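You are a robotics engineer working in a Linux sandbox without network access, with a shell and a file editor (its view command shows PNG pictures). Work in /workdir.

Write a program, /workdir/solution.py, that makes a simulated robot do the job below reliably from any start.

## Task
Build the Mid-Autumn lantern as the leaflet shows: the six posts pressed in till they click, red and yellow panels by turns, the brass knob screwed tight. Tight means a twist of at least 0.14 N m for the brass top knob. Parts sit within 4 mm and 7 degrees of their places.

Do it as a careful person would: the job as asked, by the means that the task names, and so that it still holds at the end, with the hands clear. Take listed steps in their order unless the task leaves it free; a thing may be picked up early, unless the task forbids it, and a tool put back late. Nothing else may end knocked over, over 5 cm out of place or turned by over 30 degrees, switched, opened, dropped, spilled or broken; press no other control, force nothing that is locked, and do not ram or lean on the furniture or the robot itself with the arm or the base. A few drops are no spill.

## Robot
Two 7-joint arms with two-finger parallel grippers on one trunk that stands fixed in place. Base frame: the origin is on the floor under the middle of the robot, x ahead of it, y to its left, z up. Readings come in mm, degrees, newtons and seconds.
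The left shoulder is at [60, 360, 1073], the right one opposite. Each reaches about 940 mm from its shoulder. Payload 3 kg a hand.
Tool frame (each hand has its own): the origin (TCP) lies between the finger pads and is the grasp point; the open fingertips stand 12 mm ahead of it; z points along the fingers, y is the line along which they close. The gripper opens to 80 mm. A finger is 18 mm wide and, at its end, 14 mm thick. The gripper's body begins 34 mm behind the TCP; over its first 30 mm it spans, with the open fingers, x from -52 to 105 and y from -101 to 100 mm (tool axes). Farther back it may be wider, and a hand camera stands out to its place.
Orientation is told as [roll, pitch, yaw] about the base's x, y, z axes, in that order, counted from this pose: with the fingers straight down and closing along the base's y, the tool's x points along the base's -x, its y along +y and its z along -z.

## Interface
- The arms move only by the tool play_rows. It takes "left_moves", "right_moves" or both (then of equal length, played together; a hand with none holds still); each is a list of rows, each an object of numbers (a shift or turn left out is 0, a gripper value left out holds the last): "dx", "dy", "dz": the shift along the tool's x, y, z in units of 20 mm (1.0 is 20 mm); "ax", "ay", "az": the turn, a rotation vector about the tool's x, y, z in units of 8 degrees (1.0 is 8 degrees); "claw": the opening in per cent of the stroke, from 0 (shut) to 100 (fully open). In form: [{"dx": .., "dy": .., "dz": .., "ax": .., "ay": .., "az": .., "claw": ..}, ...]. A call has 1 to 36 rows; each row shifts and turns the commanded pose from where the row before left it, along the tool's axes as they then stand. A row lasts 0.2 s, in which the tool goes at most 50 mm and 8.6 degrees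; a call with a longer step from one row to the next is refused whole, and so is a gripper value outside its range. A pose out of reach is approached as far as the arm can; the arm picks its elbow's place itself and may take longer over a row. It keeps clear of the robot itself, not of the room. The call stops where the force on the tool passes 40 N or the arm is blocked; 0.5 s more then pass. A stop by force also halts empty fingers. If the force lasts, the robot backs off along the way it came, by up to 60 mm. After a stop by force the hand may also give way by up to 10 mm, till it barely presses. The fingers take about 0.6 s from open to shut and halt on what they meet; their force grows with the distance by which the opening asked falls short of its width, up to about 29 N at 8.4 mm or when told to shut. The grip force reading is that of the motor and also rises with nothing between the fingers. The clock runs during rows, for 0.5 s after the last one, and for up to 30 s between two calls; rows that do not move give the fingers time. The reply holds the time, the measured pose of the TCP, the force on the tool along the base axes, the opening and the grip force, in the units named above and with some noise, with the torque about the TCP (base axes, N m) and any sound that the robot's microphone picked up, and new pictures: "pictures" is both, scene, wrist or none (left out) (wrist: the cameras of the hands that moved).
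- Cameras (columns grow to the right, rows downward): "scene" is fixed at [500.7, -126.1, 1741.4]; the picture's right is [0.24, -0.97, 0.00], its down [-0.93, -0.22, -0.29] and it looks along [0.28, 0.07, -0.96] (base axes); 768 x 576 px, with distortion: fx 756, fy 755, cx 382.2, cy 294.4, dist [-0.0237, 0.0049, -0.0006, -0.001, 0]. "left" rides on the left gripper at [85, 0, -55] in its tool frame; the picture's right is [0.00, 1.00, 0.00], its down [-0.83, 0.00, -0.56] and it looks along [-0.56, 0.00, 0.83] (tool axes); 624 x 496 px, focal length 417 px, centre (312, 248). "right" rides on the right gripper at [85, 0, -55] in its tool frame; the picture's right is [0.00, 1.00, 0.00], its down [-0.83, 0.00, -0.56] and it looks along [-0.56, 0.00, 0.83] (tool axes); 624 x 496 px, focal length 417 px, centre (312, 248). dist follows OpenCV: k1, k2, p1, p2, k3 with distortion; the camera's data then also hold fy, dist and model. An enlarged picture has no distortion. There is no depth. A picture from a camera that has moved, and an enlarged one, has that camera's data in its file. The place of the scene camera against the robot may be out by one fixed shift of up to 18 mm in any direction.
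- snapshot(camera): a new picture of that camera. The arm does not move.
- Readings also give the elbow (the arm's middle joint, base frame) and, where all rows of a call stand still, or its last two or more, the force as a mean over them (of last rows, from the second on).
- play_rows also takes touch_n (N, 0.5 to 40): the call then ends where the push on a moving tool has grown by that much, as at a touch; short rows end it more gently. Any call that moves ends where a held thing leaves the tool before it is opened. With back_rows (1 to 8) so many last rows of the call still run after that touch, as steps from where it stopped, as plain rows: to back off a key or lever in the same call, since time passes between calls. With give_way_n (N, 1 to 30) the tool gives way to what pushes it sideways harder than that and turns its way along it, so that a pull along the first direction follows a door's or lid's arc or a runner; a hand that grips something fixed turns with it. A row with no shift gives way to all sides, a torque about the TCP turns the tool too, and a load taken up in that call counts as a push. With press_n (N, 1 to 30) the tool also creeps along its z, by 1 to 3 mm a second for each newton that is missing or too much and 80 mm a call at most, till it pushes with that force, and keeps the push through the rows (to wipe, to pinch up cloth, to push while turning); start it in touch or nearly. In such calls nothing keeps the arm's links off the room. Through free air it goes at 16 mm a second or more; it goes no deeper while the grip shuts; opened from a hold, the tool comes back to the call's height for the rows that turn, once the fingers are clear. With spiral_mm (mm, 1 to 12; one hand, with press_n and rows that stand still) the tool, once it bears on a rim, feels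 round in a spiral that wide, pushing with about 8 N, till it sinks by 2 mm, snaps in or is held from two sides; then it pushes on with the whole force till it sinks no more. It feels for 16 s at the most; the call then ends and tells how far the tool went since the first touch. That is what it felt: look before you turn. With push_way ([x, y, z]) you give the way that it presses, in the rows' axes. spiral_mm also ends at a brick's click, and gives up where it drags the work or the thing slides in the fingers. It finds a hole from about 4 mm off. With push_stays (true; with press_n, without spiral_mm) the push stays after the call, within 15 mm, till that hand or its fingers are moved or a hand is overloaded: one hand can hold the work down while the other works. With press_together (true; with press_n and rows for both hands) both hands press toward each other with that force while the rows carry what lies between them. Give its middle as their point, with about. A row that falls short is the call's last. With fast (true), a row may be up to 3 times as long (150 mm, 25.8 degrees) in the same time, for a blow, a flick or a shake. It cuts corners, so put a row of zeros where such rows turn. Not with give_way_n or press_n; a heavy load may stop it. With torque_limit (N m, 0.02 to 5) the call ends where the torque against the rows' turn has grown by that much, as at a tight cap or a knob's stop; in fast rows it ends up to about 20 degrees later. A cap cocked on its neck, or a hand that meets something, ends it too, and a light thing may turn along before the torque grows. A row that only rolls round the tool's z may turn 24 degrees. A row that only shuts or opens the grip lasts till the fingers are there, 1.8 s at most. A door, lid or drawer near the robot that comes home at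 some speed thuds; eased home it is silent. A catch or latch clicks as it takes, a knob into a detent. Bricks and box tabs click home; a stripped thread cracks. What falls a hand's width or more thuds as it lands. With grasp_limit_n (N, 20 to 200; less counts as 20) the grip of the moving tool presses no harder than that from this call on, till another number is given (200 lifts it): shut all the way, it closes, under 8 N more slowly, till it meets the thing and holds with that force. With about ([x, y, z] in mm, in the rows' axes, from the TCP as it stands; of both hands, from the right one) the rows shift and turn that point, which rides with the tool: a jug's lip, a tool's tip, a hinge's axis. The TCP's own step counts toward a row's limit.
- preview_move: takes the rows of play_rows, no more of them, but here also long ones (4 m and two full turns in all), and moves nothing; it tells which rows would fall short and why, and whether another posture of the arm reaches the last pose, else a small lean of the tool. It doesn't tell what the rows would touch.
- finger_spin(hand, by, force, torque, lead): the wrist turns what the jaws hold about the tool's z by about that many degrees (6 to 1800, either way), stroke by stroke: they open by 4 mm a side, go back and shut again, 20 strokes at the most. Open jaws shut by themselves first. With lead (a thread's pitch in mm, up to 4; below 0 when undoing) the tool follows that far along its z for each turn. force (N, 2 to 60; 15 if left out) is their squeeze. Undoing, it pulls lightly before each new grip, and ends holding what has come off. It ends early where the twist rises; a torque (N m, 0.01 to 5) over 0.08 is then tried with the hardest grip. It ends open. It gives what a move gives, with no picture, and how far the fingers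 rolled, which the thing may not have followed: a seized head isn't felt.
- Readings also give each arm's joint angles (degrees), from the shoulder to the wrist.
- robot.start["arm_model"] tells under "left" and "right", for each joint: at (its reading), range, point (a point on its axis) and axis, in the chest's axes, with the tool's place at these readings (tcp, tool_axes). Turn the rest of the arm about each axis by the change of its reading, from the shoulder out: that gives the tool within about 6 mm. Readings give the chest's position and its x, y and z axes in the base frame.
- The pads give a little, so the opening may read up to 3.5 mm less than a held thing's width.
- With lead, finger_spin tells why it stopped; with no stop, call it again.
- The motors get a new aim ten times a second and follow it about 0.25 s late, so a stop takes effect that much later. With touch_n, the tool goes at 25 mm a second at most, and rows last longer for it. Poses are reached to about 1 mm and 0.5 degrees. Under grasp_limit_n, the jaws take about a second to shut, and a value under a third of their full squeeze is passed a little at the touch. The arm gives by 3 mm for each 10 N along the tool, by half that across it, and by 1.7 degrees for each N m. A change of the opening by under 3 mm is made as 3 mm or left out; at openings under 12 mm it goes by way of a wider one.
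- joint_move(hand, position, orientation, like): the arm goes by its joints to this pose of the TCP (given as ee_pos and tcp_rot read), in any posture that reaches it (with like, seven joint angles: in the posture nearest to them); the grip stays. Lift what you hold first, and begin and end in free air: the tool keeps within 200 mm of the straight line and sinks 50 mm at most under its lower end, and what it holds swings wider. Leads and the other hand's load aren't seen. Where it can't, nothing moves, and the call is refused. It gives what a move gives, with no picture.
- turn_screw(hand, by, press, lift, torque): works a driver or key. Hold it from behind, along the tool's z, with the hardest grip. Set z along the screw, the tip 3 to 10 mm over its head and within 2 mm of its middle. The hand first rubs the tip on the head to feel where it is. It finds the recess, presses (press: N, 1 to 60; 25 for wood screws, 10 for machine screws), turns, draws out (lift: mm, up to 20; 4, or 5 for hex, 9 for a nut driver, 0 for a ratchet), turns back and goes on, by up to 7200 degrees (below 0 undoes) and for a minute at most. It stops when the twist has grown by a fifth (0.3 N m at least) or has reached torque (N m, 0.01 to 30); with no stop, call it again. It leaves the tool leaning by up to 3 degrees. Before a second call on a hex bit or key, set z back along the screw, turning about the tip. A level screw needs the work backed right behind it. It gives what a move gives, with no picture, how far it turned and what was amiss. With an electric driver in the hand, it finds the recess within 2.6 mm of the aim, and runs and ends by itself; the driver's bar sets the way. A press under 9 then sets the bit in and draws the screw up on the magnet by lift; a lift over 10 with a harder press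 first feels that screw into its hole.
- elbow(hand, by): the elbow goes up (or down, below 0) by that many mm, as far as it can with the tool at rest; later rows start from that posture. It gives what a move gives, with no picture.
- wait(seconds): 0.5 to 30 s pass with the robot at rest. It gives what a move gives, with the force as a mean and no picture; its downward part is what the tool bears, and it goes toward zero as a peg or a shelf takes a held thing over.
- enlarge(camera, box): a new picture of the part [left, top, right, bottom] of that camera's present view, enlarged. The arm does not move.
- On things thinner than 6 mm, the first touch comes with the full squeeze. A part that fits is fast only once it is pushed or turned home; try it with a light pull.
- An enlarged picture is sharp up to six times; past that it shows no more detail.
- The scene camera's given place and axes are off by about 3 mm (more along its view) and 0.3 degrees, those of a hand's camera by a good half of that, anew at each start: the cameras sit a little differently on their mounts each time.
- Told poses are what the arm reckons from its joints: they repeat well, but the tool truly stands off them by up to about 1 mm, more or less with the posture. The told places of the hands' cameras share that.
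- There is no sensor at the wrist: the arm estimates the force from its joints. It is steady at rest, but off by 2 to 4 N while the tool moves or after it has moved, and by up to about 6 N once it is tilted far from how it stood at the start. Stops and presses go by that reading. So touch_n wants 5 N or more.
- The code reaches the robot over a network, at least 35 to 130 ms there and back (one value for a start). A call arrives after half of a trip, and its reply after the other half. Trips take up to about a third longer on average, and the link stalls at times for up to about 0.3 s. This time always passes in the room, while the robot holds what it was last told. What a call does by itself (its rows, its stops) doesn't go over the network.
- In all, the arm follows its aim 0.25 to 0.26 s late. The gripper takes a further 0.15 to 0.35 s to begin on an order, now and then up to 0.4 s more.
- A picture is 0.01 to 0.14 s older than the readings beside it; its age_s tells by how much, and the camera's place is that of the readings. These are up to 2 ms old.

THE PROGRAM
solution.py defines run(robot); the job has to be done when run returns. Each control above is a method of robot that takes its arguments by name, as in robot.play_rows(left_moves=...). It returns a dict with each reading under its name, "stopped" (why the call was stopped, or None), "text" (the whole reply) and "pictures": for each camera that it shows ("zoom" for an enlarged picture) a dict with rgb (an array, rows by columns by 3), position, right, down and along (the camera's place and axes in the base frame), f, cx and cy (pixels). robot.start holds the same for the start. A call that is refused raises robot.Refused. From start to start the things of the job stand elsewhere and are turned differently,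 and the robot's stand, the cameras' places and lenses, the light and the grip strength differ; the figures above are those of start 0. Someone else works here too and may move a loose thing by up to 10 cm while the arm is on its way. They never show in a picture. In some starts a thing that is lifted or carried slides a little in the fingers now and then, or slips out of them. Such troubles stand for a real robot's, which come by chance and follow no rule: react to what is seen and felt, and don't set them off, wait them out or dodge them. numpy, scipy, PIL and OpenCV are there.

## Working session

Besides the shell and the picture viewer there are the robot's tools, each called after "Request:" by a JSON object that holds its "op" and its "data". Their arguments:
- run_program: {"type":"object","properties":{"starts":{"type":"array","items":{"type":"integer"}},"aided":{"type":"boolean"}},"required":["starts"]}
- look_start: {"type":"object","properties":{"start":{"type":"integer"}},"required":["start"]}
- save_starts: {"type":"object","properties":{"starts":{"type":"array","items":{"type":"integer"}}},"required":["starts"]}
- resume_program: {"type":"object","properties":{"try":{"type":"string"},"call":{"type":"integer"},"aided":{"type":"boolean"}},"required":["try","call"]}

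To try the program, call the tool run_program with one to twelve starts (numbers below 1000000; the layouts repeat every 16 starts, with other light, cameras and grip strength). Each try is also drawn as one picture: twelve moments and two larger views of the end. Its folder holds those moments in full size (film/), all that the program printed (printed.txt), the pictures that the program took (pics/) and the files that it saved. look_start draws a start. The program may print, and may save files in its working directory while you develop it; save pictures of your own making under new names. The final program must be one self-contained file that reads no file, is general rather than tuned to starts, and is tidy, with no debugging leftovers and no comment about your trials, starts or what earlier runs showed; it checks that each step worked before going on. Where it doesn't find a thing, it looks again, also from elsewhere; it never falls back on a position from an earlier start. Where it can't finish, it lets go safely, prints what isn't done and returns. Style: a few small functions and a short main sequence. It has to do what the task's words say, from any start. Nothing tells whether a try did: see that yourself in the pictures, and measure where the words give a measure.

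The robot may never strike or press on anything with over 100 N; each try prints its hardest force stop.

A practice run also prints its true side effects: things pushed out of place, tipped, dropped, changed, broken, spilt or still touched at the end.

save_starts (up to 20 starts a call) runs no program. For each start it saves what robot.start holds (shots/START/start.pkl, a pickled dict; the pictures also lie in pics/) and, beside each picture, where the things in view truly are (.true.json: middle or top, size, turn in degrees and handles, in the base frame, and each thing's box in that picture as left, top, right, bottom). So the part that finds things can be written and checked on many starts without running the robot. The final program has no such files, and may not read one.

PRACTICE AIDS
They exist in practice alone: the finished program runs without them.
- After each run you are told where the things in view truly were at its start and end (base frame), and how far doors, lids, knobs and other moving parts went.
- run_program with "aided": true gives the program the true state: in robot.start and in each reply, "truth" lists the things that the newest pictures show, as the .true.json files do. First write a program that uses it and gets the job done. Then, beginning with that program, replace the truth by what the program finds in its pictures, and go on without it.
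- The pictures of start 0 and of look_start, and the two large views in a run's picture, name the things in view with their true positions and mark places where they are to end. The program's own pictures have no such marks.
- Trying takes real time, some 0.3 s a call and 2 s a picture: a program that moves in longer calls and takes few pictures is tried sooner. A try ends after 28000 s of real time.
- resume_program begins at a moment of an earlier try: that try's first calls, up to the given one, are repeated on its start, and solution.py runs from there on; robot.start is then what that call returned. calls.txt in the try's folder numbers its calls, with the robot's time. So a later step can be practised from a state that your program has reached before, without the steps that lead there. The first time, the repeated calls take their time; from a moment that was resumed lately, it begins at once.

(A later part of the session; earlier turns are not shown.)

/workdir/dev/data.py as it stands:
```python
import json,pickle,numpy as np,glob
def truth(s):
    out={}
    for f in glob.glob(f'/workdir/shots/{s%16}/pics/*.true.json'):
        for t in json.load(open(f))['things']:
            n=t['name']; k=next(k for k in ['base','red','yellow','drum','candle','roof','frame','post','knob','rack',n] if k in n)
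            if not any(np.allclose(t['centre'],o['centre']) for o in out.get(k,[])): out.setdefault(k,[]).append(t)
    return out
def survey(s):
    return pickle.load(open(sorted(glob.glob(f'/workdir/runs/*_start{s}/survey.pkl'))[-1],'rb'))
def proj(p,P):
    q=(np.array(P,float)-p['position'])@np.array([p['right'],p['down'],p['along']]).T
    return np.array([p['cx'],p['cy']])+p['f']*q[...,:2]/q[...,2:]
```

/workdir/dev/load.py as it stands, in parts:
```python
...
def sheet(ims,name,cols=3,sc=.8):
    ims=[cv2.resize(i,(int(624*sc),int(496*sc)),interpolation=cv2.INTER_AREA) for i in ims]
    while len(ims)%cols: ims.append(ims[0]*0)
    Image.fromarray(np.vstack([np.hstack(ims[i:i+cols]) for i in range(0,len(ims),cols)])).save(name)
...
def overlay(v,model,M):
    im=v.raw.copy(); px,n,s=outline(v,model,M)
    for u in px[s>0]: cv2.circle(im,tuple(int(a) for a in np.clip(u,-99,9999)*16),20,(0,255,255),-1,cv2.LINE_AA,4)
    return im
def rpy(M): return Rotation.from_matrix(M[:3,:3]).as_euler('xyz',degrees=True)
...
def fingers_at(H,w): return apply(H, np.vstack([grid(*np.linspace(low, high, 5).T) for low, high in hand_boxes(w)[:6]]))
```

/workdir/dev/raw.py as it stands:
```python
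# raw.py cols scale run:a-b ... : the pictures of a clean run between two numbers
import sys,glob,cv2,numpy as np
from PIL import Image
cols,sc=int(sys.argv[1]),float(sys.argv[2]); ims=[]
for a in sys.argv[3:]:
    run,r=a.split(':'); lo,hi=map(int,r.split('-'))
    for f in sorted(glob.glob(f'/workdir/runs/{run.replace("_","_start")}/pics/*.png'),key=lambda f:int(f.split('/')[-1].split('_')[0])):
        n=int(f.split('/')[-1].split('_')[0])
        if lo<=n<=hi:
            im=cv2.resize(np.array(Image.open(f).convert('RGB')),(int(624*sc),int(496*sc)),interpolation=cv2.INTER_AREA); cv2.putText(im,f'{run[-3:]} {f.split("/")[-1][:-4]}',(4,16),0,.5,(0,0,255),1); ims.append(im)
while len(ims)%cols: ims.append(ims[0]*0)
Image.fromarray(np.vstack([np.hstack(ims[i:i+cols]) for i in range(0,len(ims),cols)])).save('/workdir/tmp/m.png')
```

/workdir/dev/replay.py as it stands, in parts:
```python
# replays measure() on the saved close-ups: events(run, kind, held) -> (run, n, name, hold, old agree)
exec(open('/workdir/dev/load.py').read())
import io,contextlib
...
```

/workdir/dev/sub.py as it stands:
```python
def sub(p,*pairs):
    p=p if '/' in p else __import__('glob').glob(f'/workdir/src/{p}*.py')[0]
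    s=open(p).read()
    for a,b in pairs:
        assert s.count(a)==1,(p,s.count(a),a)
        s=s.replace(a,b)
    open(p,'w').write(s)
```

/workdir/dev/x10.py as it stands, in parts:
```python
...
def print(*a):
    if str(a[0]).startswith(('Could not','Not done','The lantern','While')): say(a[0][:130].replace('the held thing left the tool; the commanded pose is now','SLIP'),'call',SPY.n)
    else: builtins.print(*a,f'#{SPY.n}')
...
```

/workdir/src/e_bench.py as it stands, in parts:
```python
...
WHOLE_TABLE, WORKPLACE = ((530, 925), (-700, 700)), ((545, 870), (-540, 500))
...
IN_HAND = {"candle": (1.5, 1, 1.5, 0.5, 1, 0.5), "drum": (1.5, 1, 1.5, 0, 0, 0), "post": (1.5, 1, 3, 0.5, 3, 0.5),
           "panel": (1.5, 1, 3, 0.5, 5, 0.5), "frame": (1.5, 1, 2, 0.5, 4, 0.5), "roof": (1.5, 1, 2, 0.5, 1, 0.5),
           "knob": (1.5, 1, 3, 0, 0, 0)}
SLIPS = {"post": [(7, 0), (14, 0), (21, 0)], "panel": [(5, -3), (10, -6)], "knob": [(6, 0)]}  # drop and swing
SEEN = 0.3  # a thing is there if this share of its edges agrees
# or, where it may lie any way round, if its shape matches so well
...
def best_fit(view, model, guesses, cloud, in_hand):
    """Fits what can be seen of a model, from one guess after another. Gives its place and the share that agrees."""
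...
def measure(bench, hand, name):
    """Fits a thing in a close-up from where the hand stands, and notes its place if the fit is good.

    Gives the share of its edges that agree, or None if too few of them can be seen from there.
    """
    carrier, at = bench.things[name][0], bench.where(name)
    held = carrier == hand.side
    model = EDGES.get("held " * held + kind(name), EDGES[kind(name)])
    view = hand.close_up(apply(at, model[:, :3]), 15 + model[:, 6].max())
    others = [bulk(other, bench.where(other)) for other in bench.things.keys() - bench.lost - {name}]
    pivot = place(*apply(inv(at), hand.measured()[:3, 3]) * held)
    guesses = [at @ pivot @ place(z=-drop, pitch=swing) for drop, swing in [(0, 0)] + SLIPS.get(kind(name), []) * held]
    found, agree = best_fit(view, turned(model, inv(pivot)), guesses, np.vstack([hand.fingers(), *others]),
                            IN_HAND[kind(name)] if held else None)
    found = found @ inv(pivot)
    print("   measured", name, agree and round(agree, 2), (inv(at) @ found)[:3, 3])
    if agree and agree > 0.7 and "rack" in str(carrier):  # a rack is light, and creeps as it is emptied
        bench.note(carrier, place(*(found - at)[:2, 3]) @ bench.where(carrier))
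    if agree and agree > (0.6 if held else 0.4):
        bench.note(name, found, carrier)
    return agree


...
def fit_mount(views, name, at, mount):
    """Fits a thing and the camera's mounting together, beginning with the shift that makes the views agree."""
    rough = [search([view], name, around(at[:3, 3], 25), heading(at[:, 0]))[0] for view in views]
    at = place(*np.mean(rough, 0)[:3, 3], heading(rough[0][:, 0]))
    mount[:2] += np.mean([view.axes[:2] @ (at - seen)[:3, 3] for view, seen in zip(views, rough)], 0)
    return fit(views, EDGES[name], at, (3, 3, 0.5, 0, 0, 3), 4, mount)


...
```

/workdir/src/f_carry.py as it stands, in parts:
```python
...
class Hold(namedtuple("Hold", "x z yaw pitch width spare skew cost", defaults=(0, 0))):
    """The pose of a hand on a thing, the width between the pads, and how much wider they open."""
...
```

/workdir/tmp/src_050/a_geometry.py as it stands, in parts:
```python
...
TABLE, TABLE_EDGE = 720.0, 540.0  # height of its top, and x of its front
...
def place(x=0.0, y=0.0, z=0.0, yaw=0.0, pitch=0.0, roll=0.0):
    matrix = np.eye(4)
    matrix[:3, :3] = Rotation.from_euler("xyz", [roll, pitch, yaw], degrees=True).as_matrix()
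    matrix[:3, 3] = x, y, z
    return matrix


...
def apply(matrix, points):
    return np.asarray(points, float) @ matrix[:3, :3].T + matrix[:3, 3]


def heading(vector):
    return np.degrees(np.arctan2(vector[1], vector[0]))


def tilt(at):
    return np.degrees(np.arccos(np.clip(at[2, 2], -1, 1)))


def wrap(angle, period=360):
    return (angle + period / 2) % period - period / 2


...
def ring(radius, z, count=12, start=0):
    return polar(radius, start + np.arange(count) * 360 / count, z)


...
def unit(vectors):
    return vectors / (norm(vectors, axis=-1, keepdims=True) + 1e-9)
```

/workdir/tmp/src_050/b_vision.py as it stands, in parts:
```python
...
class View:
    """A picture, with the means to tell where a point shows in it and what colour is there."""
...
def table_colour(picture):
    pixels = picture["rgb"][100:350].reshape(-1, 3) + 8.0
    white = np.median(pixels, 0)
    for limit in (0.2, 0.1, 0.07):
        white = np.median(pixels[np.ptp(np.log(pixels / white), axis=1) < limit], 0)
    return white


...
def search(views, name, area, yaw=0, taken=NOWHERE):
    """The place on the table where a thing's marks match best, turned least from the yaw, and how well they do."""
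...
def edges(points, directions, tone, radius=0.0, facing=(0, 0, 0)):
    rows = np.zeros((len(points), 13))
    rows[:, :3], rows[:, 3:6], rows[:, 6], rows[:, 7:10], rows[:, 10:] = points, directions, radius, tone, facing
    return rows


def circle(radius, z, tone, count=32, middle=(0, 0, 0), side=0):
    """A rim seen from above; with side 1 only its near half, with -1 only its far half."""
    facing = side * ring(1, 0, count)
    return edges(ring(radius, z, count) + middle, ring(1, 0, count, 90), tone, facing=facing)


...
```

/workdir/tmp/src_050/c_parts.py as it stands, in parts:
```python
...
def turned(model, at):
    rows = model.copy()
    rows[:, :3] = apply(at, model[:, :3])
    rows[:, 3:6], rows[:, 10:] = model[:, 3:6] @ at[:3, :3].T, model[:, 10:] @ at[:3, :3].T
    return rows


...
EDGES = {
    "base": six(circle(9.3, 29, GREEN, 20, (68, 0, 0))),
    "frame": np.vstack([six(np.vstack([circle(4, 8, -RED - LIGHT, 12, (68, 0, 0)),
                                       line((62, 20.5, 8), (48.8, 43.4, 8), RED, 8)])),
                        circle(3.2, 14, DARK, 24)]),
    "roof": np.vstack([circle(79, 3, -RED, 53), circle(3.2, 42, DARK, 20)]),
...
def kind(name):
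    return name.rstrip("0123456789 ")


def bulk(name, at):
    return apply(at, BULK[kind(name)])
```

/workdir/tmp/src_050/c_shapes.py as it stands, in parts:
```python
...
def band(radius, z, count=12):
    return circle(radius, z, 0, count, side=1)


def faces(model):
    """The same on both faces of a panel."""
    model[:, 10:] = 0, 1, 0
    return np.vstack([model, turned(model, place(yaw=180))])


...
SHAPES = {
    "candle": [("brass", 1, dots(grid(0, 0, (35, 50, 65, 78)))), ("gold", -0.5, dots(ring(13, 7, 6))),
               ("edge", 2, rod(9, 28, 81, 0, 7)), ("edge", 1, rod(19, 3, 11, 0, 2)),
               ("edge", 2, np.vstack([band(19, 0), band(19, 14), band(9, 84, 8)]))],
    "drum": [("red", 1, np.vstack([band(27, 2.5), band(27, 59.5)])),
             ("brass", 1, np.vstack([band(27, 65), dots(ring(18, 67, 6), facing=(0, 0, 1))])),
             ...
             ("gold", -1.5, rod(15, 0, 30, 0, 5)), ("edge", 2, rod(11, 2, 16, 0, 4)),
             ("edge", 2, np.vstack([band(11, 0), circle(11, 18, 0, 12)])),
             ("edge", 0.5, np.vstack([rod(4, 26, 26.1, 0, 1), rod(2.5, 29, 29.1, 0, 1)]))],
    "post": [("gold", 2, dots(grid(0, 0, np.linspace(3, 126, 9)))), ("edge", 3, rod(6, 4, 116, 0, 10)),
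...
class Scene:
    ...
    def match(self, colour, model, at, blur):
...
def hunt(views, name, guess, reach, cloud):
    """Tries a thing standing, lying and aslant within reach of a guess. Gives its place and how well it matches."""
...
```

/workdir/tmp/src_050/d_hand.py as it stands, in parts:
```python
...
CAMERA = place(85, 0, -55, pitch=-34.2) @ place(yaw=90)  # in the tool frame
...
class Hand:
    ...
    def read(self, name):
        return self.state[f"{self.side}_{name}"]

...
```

View /workdir/tmp/m.png

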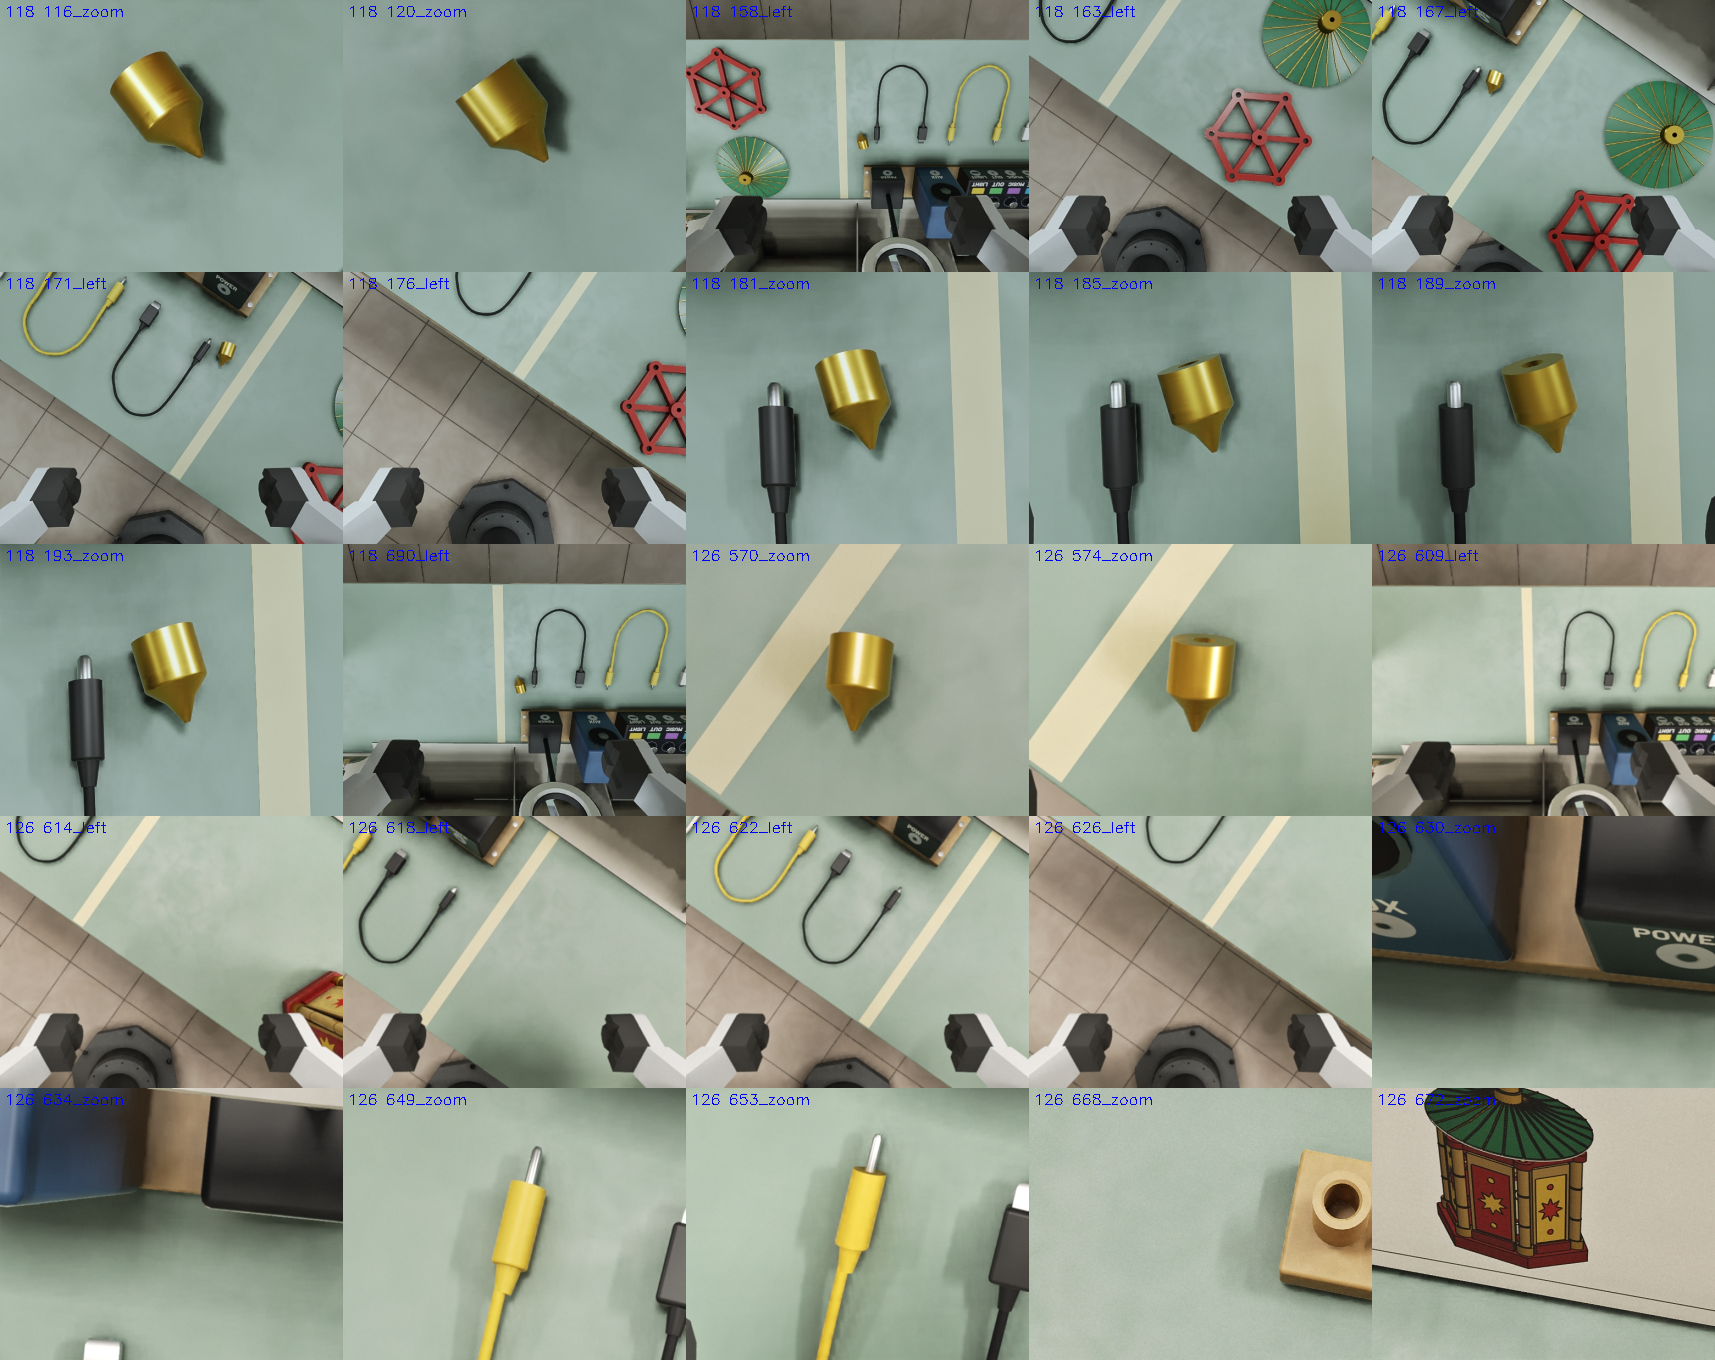

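```bash
cd /workdir && for s in 121 127; do ls runs/052_start$s/pics/*.png | sed 's/.*\///; s/.png//; s/_zoom/z/; s/_left/L/; s/_right/R/' | sort -n | tail -62 | tr '\n' ' '; echo; echo; done; python dev/raw.py 5 0.55 052_119:640-664 052_119:693-720 052_119:751-778 052_119:821-880
```

```text
564z 573z 574z 584z 585z 590z 598z 599z 609z 610z 615z 629R 632R 636L 639L 643L 647L 651L 655L 660z 664z 668z 672z 676z 684z 699R 702R 706L 709L 713z 721z 736R 739R 743L 746L 750z 758z 759z 770z 771z 775z 779z 783z 787z 802R 805R 810L 813L 817L 821L 825L 829L 833z 837z 841z 845z 863z 867z 872z 878z 887z 888z 

512z 513z 524z 525z 531z 539z 540z 551z 552z 556z 567R 570R 574L 577L 582L 586L 596z 600z 604z 608z 615z 623z 624z 634z 635z 640z 649z 650z 660z 661z 665z 669z 673z 677z 681z 694R 697R 701L 704L 709L 713L 717L 722L 731z 735z 739z 743z 758z 772R 775R 779L 782L 787z 791z 795z 799z 821z 825z 830z 837z 846z 847z 
```

View /workdir/tmp/m.png

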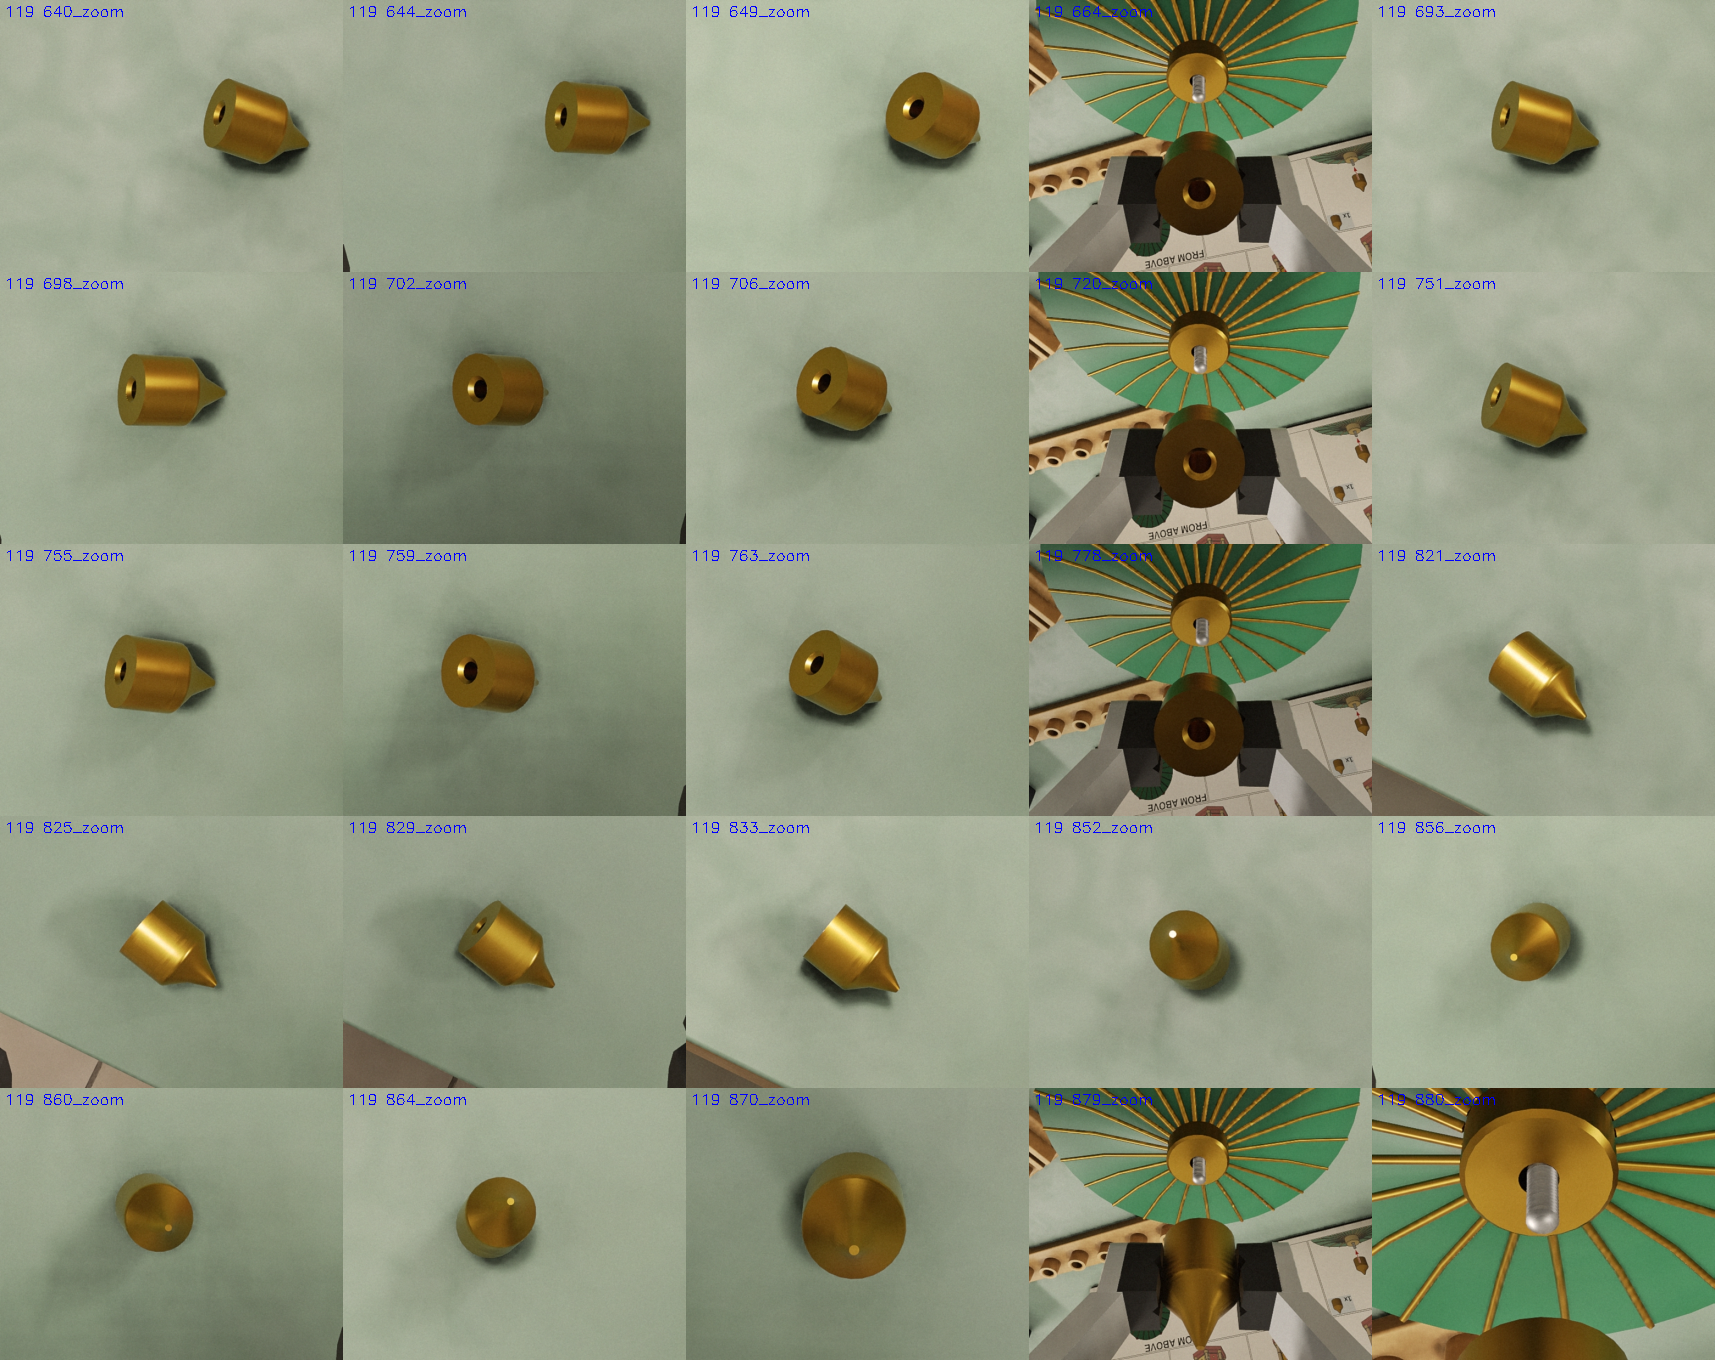

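```bash
cd /workdir && python dev/raw.py 6 0.46 052_121:660-684 052_121:713-721 052_121:750-759 052_127:731-758 052_127:787-799 052_127:821-821 052_127:846-847; cat runs/052_start119/pics/640_zoom.json | cut -c1-600; ls dev
```

```text
{"position": [524.4, 129.1, 1073.7], "right": [-0.3128, -0.9498, 0.0015], "down": [-0.9498, 0.3128, 0.0057], "along": [-0.0058, 0.0004, -1.0], "f": 1968.6, "cx": 749.0, "cy": 685.0, "age_s": 0.032}
build.py
cases.py
data.py
drawlay.py
dry.py
dryable.py
dryall.sh
drycases.py
dryfall.py
e1.py
e2.py
e3.py
e4.py
e5.py
final.py
findall.py
hooks.py
k104.py
lg.sh
lib0.py
load.py
meas.py
mont.py
pics.py
raw.py
reachmap.py
replay.py
resume.py
show.py
showsurv.py
sub.py
views.py
x1.py
x10.py
x11.py
x12.py
x13.py
x14.py
x15.py
x16.py
x2.py
x3.py
x4.py
x5.py
x6.py
x7.py
x8.py
x9.py
```

View /workdir/tmp/m.png

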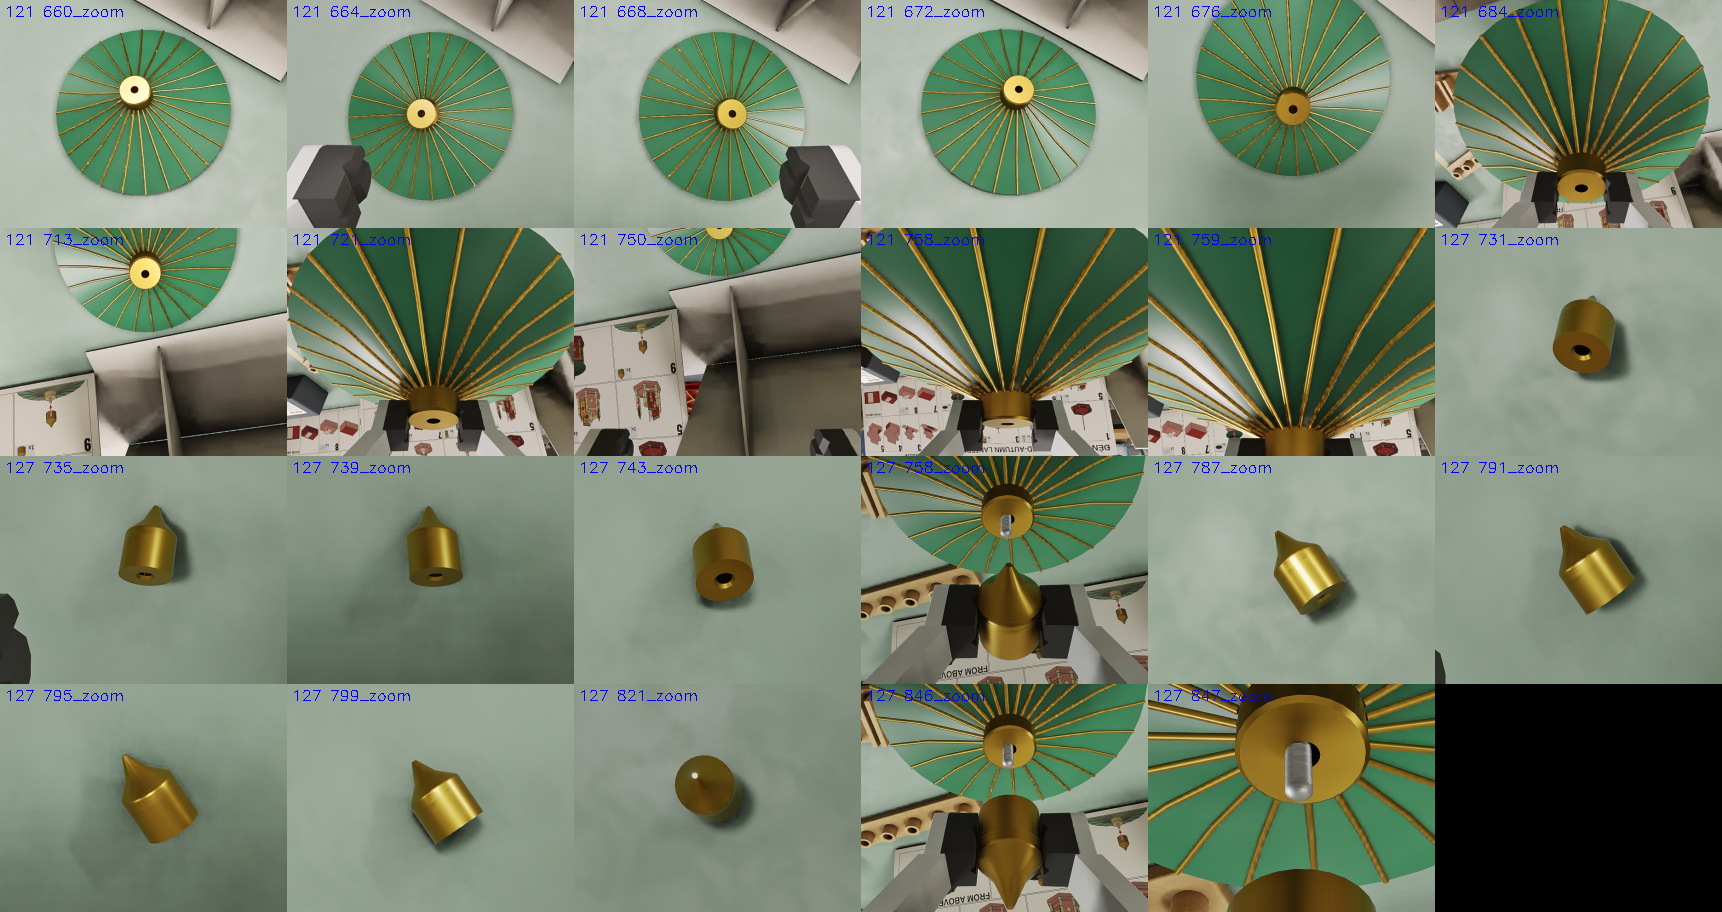

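```bash
cd /workdir && cat > dev/clean.py <<'E'
# loaders for the pictures of runs without hooks
exec(open('/workdir/dev/load.py').read())
import json,functools,os
def cpic(run,n):
    f=glob.glob(f'/workdir/runs/{run.replace("_","_start")}/pics/{n:03d}_*.png')[0]
    return dict(json.load(open(f[:-3]+'json')),rgb=np.array(Image.open(f).convert('RGB')))
def numbers(run,kind): return sorted(int(os.path.basename(f).split('_')[0]) for f in glob.glob(f'/workdir/runs/{run.replace("_","_start")}/pics/*_{kind}.png'))
@functools.cache
def left_camera(run):
    L=numbers(run,'left')[1:3]; white=table_colour(cpic(run,L[0])); m=np.zeros(6)
    at,_=search([View(cpic(run,n),white,m) for n in L],'frame',WORKPLACE)
    _,a=fit_mount([View(cpic(run,n),white,m) for n in numbers(run,'zoom')[:4]],'frame',at,m)
    return white,m
def cview(run,n):
    p=cpic(run,n); v=View(p,*left_camera(run)); v.raw=p['rgb']; return v
def hand_of(v):
    M=np.eye(4); M[:3,:3]=v.told_axes.T; M[:3,3]=v.told_eye; return M@inv(CAMERA)
E
cat > tmp/t.py <<'E'
exec(open('/workdir/dev/clean.py').read())
ims=[]
for run,n,pitch in (('052_121',684,0),('052_121',721,-12),('052_127',660,0),('052_119',620,0),('052_118',657,0),('052_126',565,0)):
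    v=cview(run,n); H=hand_of(v); pitch=round(rpy(H@np.diag([-1,1,-1,1]))[1]); hold=Hold(0,43+abs(pitch)/10,0,pitch,25,20); at=H@inv(hold.matrix)
    pivot=place(*apply(inv(at),H[:3,3])); model=turned(EDGES['roof'],inv(pivot))
    for play in (IN_HAND['roof'],(1.5,1,4,.5,6,.5)):
      for g in (place(),place(z=-4),place(pitch=4),place(pitch=-4)):
        f,a=best_fit(v,model,[at@pivot@g],fingers_at(H,25),play); D=inv(at@pivot)@f; print(run,n,pitch,a and round(a,2),D[:3,3],rpy(D))
        if play==IN_HAND['roof'] and (g==place()).all(): ims.append(overlay(v,model,f))
sheet(ims,'tmp/m.png',3,.9)
E
python tmp/t.py
```

```text
052_121 684 0 0.33 [-0.52 -5.26 -0.2 ] [ 0.21  3.24 -0.01]
052_121 684 0 0.9 [-0.82  0.13 -6.2 ] [ 0.03  0.11 -0.  ]
052_121 684 0 0.32 [-0.4  -3.92 -0.38] [-0.56  3.38 -0.  ]
052_121 684 0 0.11 [-0.83  4.93 -0.28] [-0.35 -3.98 -0.  ]
052_121 684 0 0.33 [-0.46 -5.12 -0.24] [ 0.16  3.31 -0.01]
052_121 684 0 0.92 [-0.82  0.13 -6.2 ] [ 0.03  0.12 -0.  ]
052_121 684 0 0.32 [-0.4  -3.89 -0.38] [-0.57  3.37 -0.01]
052_121 684 0 0.15 [-0.44  5.12 -0.45] [-0.51 -3.58 -0.  ]
052_121 721 -12 0.86 [-0.34  0.13 -2.32] [0.03 0.17 0.  ]
052_121 721 -12 0.87 [-0.3   0.13 -2.33] [ 0.02  0.18 -0.  ]
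052_121 721 -12 0.84 [-0.33  0.12 -2.3 ] [0.02 0.21 0.  ]
052_121 721 -12 0.86 [-0.34  0.13 -2.33] [ 0.02  0.15 -0.  ]
052_121 721 -12 0.86 [-0.33  0.13 -2.32] [ 0.03  0.17 -0.  ]
052_121 721 -12 0.87 [-0.31  0.13 -2.33] [ 0.03  0.18 -0.  ]
052_121 721 -12 0.84 [-0.34  0.12 -2.3 ] [0.03 0.19 0.  ]
052_121 721 -12 0.86 [-0.32  0.13 -2.32] [ 0.02  0.17 -0.  ]
052_127 660 0 None [0. 0. 0.] [0. 0. 0.]
052_127 660 0 None [ 0.  0. -4.] [0. 0. 0.]
052_127 660 0 None [0. 0. 0.] [0. 4. 0.]
052_127 660 0 None [0. 0. 0.] [ 0. -4.  0.]
052_127 660 0 None [0. 0. 0.] [0. 0. 0.]
052_127 660 0 None [ 0.  0. -4.] [0. 0. 0.]
052_127 660 0 None [0. 0. 0.] [0. 4. 0.]
052_127 660 0 None [0. 0. 0.] [ 0. -4.  0.]
052_119 620 -12 None [ 0. -0.  0.] [ 0.  0. -0.]
052_119 620 -12 None [ 0. -0. -4.] [ 0.  0. -0.]
052_119 620 -12 None [ 0. -0.  0.] [ 0.  4. -0.]
052_119 620 -12 None [ 0. -0.  0.] [-0. -4. -0.]
052_119 620 -12 None [ 0. -0.  0.] [ 0.  0. -0.]
052_119 620 -12 None [ 0. -0. -4.] [ 0.  0. -0.]
052_119 620 -12 None [ 0. -0.  0.] [ 0.  4. -0.]
052_119 620 -12 None [ 0. -0.  0.] [-0. -4. -0.]
052_118 657 0 None [ 0. -0.  0.] [-0.  0. -0.]
052_118 657 0 None [ 0.  0. -4.] [-0.  0. -0.]
052_118 657 0 None [ 0. -0.  0.] [-0.  4. -0.]
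052_118 657 0 None [ 0. -0.  0.] [-0. -4. -0.]
052_118 657 0 None [ 0. -0.  0.] [-0.  0. -0.]
052_118 657 0 None [ 0.  0. -4.] [-0.  0. -0.]
052_118 657 0 None [ 0. -0.  0.] [-0.  4. -0.]
052_118 657 0 None [ 0. -0.  0.] [-0. -4. -0.]
052_126 565 -12 None [0. 0. 0.] [ 0.  0. -0.]
052_126 565 -12 None [ 0.  0. -4.] [ 0.  0. -0.]
052_126 565 -12 None [0. 0. 0.] [-0.  4.  0.]
052_126 565 -12 None [0. 0. 0.] [ 0. -4.  0.]
052_126 565 -12 None [0. 0. 0.] [ 0.  0. -0.]
052_126 565 -12 None [ 0.  0. -4.] [ 0.  0. -0.]
052_126 565 -12 None [0. 0. 0.] [-0.  4.  0.]
052_126 565 -12 None [0. 0. 0.] [ 0. -4.  0.]
```

View /workdir/tmp/m.png

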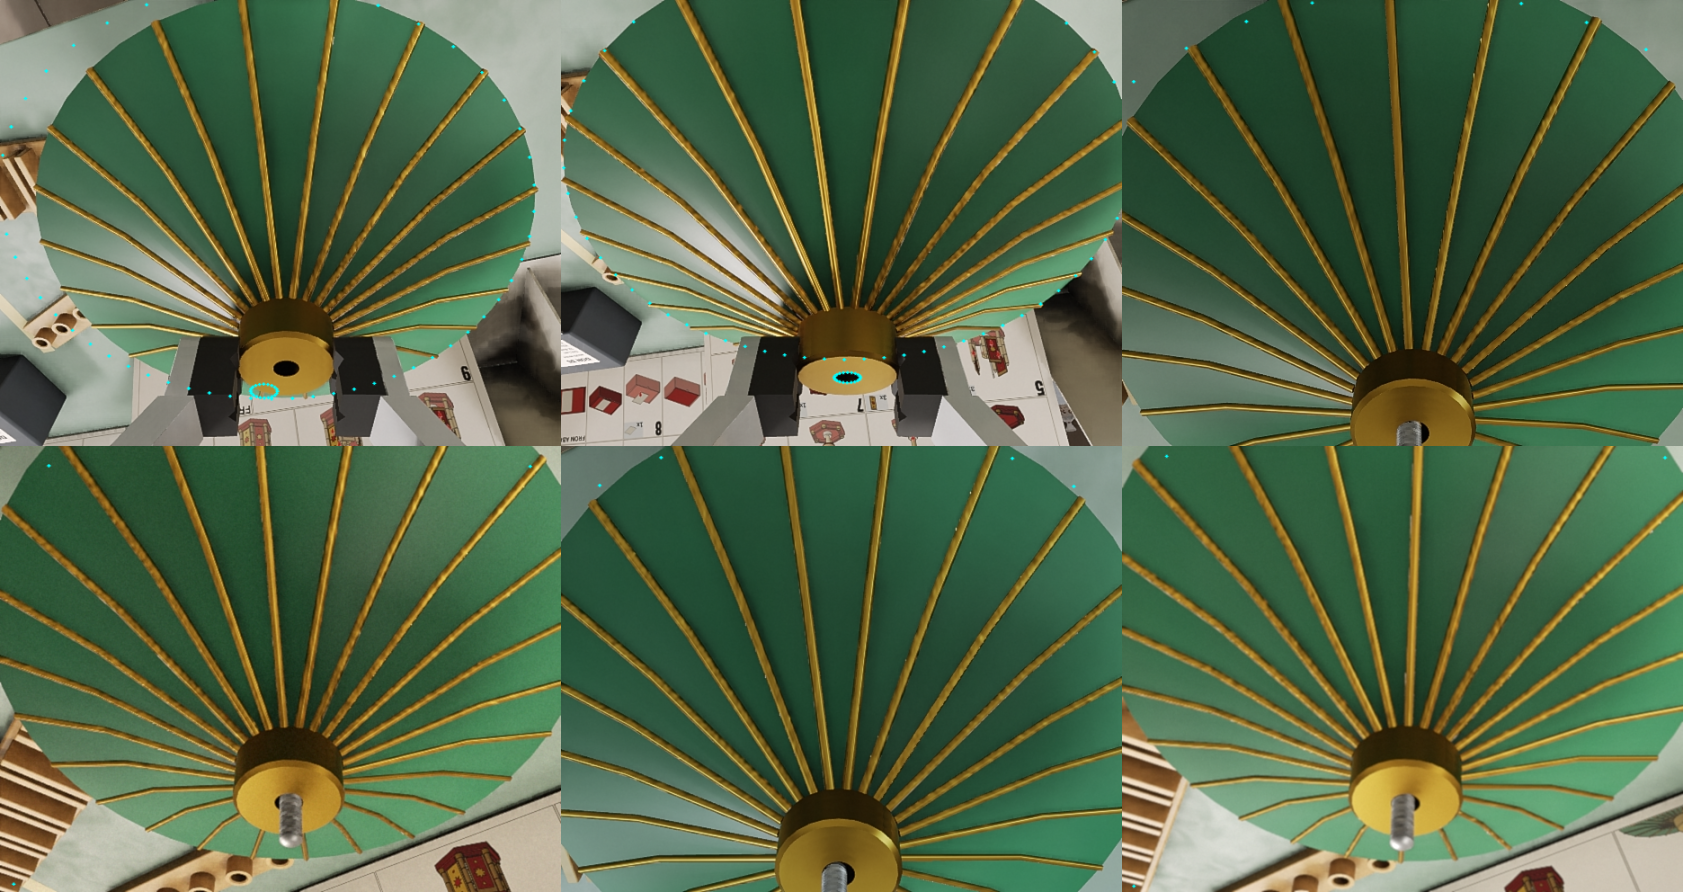

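```bash
cd /workdir && cat > dev/knobset.py <<'E'
exec(open('/workdir/dev/clean.py').read())
import io,contextlib
def sets():
    out=[]
    for run,ns,lab in (('052_119',(640,644,649),125),('052_119',(693,698,702,706),125),('052_119',(751,755,759,763),125),('052_127',(731,735,739,743),125),
        ('052_126',(630,634,638,642),-1),('052_126',(649,653,657,661),-1),('052_118',(181,185,189,193),90),('052_126',(570,574,578,582),90),('052_119',(852,856,860,864),0)):
        out.append((run,ns,lab,None))
    for f in sorted(glob.glob('/workdir/runs/04[239]_*/full.txt')+glob.glob('/workdir/runs/05[013-9]_*/full.txt')):
        run=f.split('/')[3]; log=open(f[:-8]+'log.txt').read().splitlines(); z=[int(l.split()[0]) for l in log if ' enlarge ' in l]
        for l in open(f):
            if m:=re.match(r'\s+located knob ([\d.]+) \[(.*)\] tilt (\d+) heading (\S+) #(\d+)',l):
                n=int(m[5]); ns=[k for k in z if n-17<k<=n][-4:]; out.append((run,ns,int(m[3]),(float(m[1]),np.array(m[2].split(),float),int(m[4]))))
    return out
def middle(views):
    A=np.zeros((3,3)); b=np.zeros(3)
    for v in views:
        d=unit(np.r_[(v.size/2-v.centre)/v.f,1]@v.axes); P=np.eye(3)-np.outer(d,d); A+=P; b+=P@v.eye
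    return np.linalg.solve(A,b)
def load(s):
    run,ns,lab,old=s; views=[(view if old else cview)(run,n) for n in ns]; return views,place(*middle(views)[:2],TABLE)
def test(s):
    views,guess=load(s); buf=io.StringIO()
    with contextlib.redirect_stdout(buf): at,score=hunt(views,'knob',guess,50,np.array([[0,0,0.]]))
    return views,at,score,buf.getvalue().strip()
if __name__=='__main__':
    S=sets(); a,b,c=map(int,sys.argv[1:4]); print(len(S)); ims=[]
    for s in S[a:b:c]:
        views,at,score,txt=test(s); old=s[3]
        print(s[0],s[1][-1],len(s[1]),'was',s[2],old and old[0],'now',round(tilt(at)),round(score,2),txt[9:],*( (round(norm(bulk('knob',at).mean(0)-old[1]),1),round(wrap(heading(at[:,2])-old[2]))) if old else ()),flush=True)
        ims+=[overlay(v,np.vstack([m for c_,w,m in SHAPES['knob'] if c_=='edge']),at) for v in views[:3]]
    if len(sys.argv)>4: sheet(ims,'tmp/m.png',6,.46)
E
export OMP_NUM_THREADS=1 OPENBLAS_NUM_THREADS=1; time python dev/knobset.py 0 9 1 pic
```

```text
155
052_119 649 3 was 125 None now 24 0.67 [0.6, 0.55, 0.67]
052_119 706 4 was 125 None now 24 0.69 [0.63, 0.56, 0.69]
052_119 763 4 was 125 None now 24 0.7 [0.64, 0.56, 0.7]
052_127 743 4 was 125 None now 55 0.73 [0.61, 0.56, 0.73]
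052_126 642 4 was -1 None now 59 0.43 [0.36, 0.4, 0.43]
052_126 661 4 was -1 None now 34 0.49 [0.46, 0.45, 0.49]
052_118 193 4 was 90 None now 90 0.71 [0.58, 0.71, 0.65]
052_126 582 4 was 90 None now 90 0.7 [0.57, 0.7, 0.64]
052_119 864 4 was 0 None now 0 0.79 [0.79, 0.52, 0.77]
real	1m44.:00s
user	1m44.497s
sys	0m0.240s
```

```bash
cd /workdir && cat > tmp/ed.py <<'E'
exec(open('dev/sub.py').read())
sub('c_shapes',('''             ("edge", 2, np.vstack([band(11, 0), circle(11, 18, 0, 12)])),
''','''             ("edge", 2, np.vstack([band(11, 0), rim(11, 18, 1), rim(11, 0, -1), rim(2.4, 0.5, -1, 6)])),
'''),('''def faces(model):''','''def rim(radius, z, way, count=12):
    """A circle that shows from above (way 1) or from below (way -1)."""
    return edges(ring(radius, z, count), ring(1, 0, count, 90), 0, facing=(0, 0, way))


def faces(model):'''))
sub('e_',('''SLIPS = {"post": [(7, 0), (14, 0), (21, 0)], "panel": [(5, -3), (10, -6)], "knob": [(6, 0)]}  # drop and swing
''','''SLIPS = {"post": (7, 0), "panel": (5, -3)}  # steps in which a part may have sunk and swung, if not 3.5 mm straight
'''),('''    guesses = [at @ pivot @ place(z=-drop, pitch=swing) for drop, swing in [(0, 0)] + SLIPS.get(kind(name), []) * held]
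''','''    drop, swing = SLIPS.get(kind(name), (3.5, 0))
    guesses = [at @ pivot @ place(z=-drop * i, pitch=swing * i) for i in range(4 if held else 1)]
'''))
E
python tmp/ed.py; export OMP_NUM_THREADS=1 OPENBLAS_NUM_THREADS=1; time python dev/knobset.py 0 9 1 pic
```

```text
155
052_119 649 3 was 125 None now 25 0.67 [0.6, 0.54, 0.67]
052_119 706 4 was 125 None now 24 0.69 [0.63, 0.59, 0.69]
052_119 763 4 was 125 None now 24 0.7 [0.64, 0.59, 0.7]
052_127 743 4 was 125 None now 25 0.65 [0.61, 0.58, 0.65]
052_126 642 4 was -1 None now 90 0.43 [0.36, 0.43, 0.43]
052_126 661 4 was -1 None now 33 0.49 [0.46, 0.46, 0.49]
052_118 193 4 was 90 None now 90 0.75 [0.58, 0.75, 0.74]
052_126 582 4 was 90 None now 90 0.73 [0.57, 0.73, 0.64]
052_119 864 4 was 0 None now 0 0.79 [0.79, 0.54, 0.77]
real	2m13.908s
user	2m13.392s
sys	0m0.460s
```

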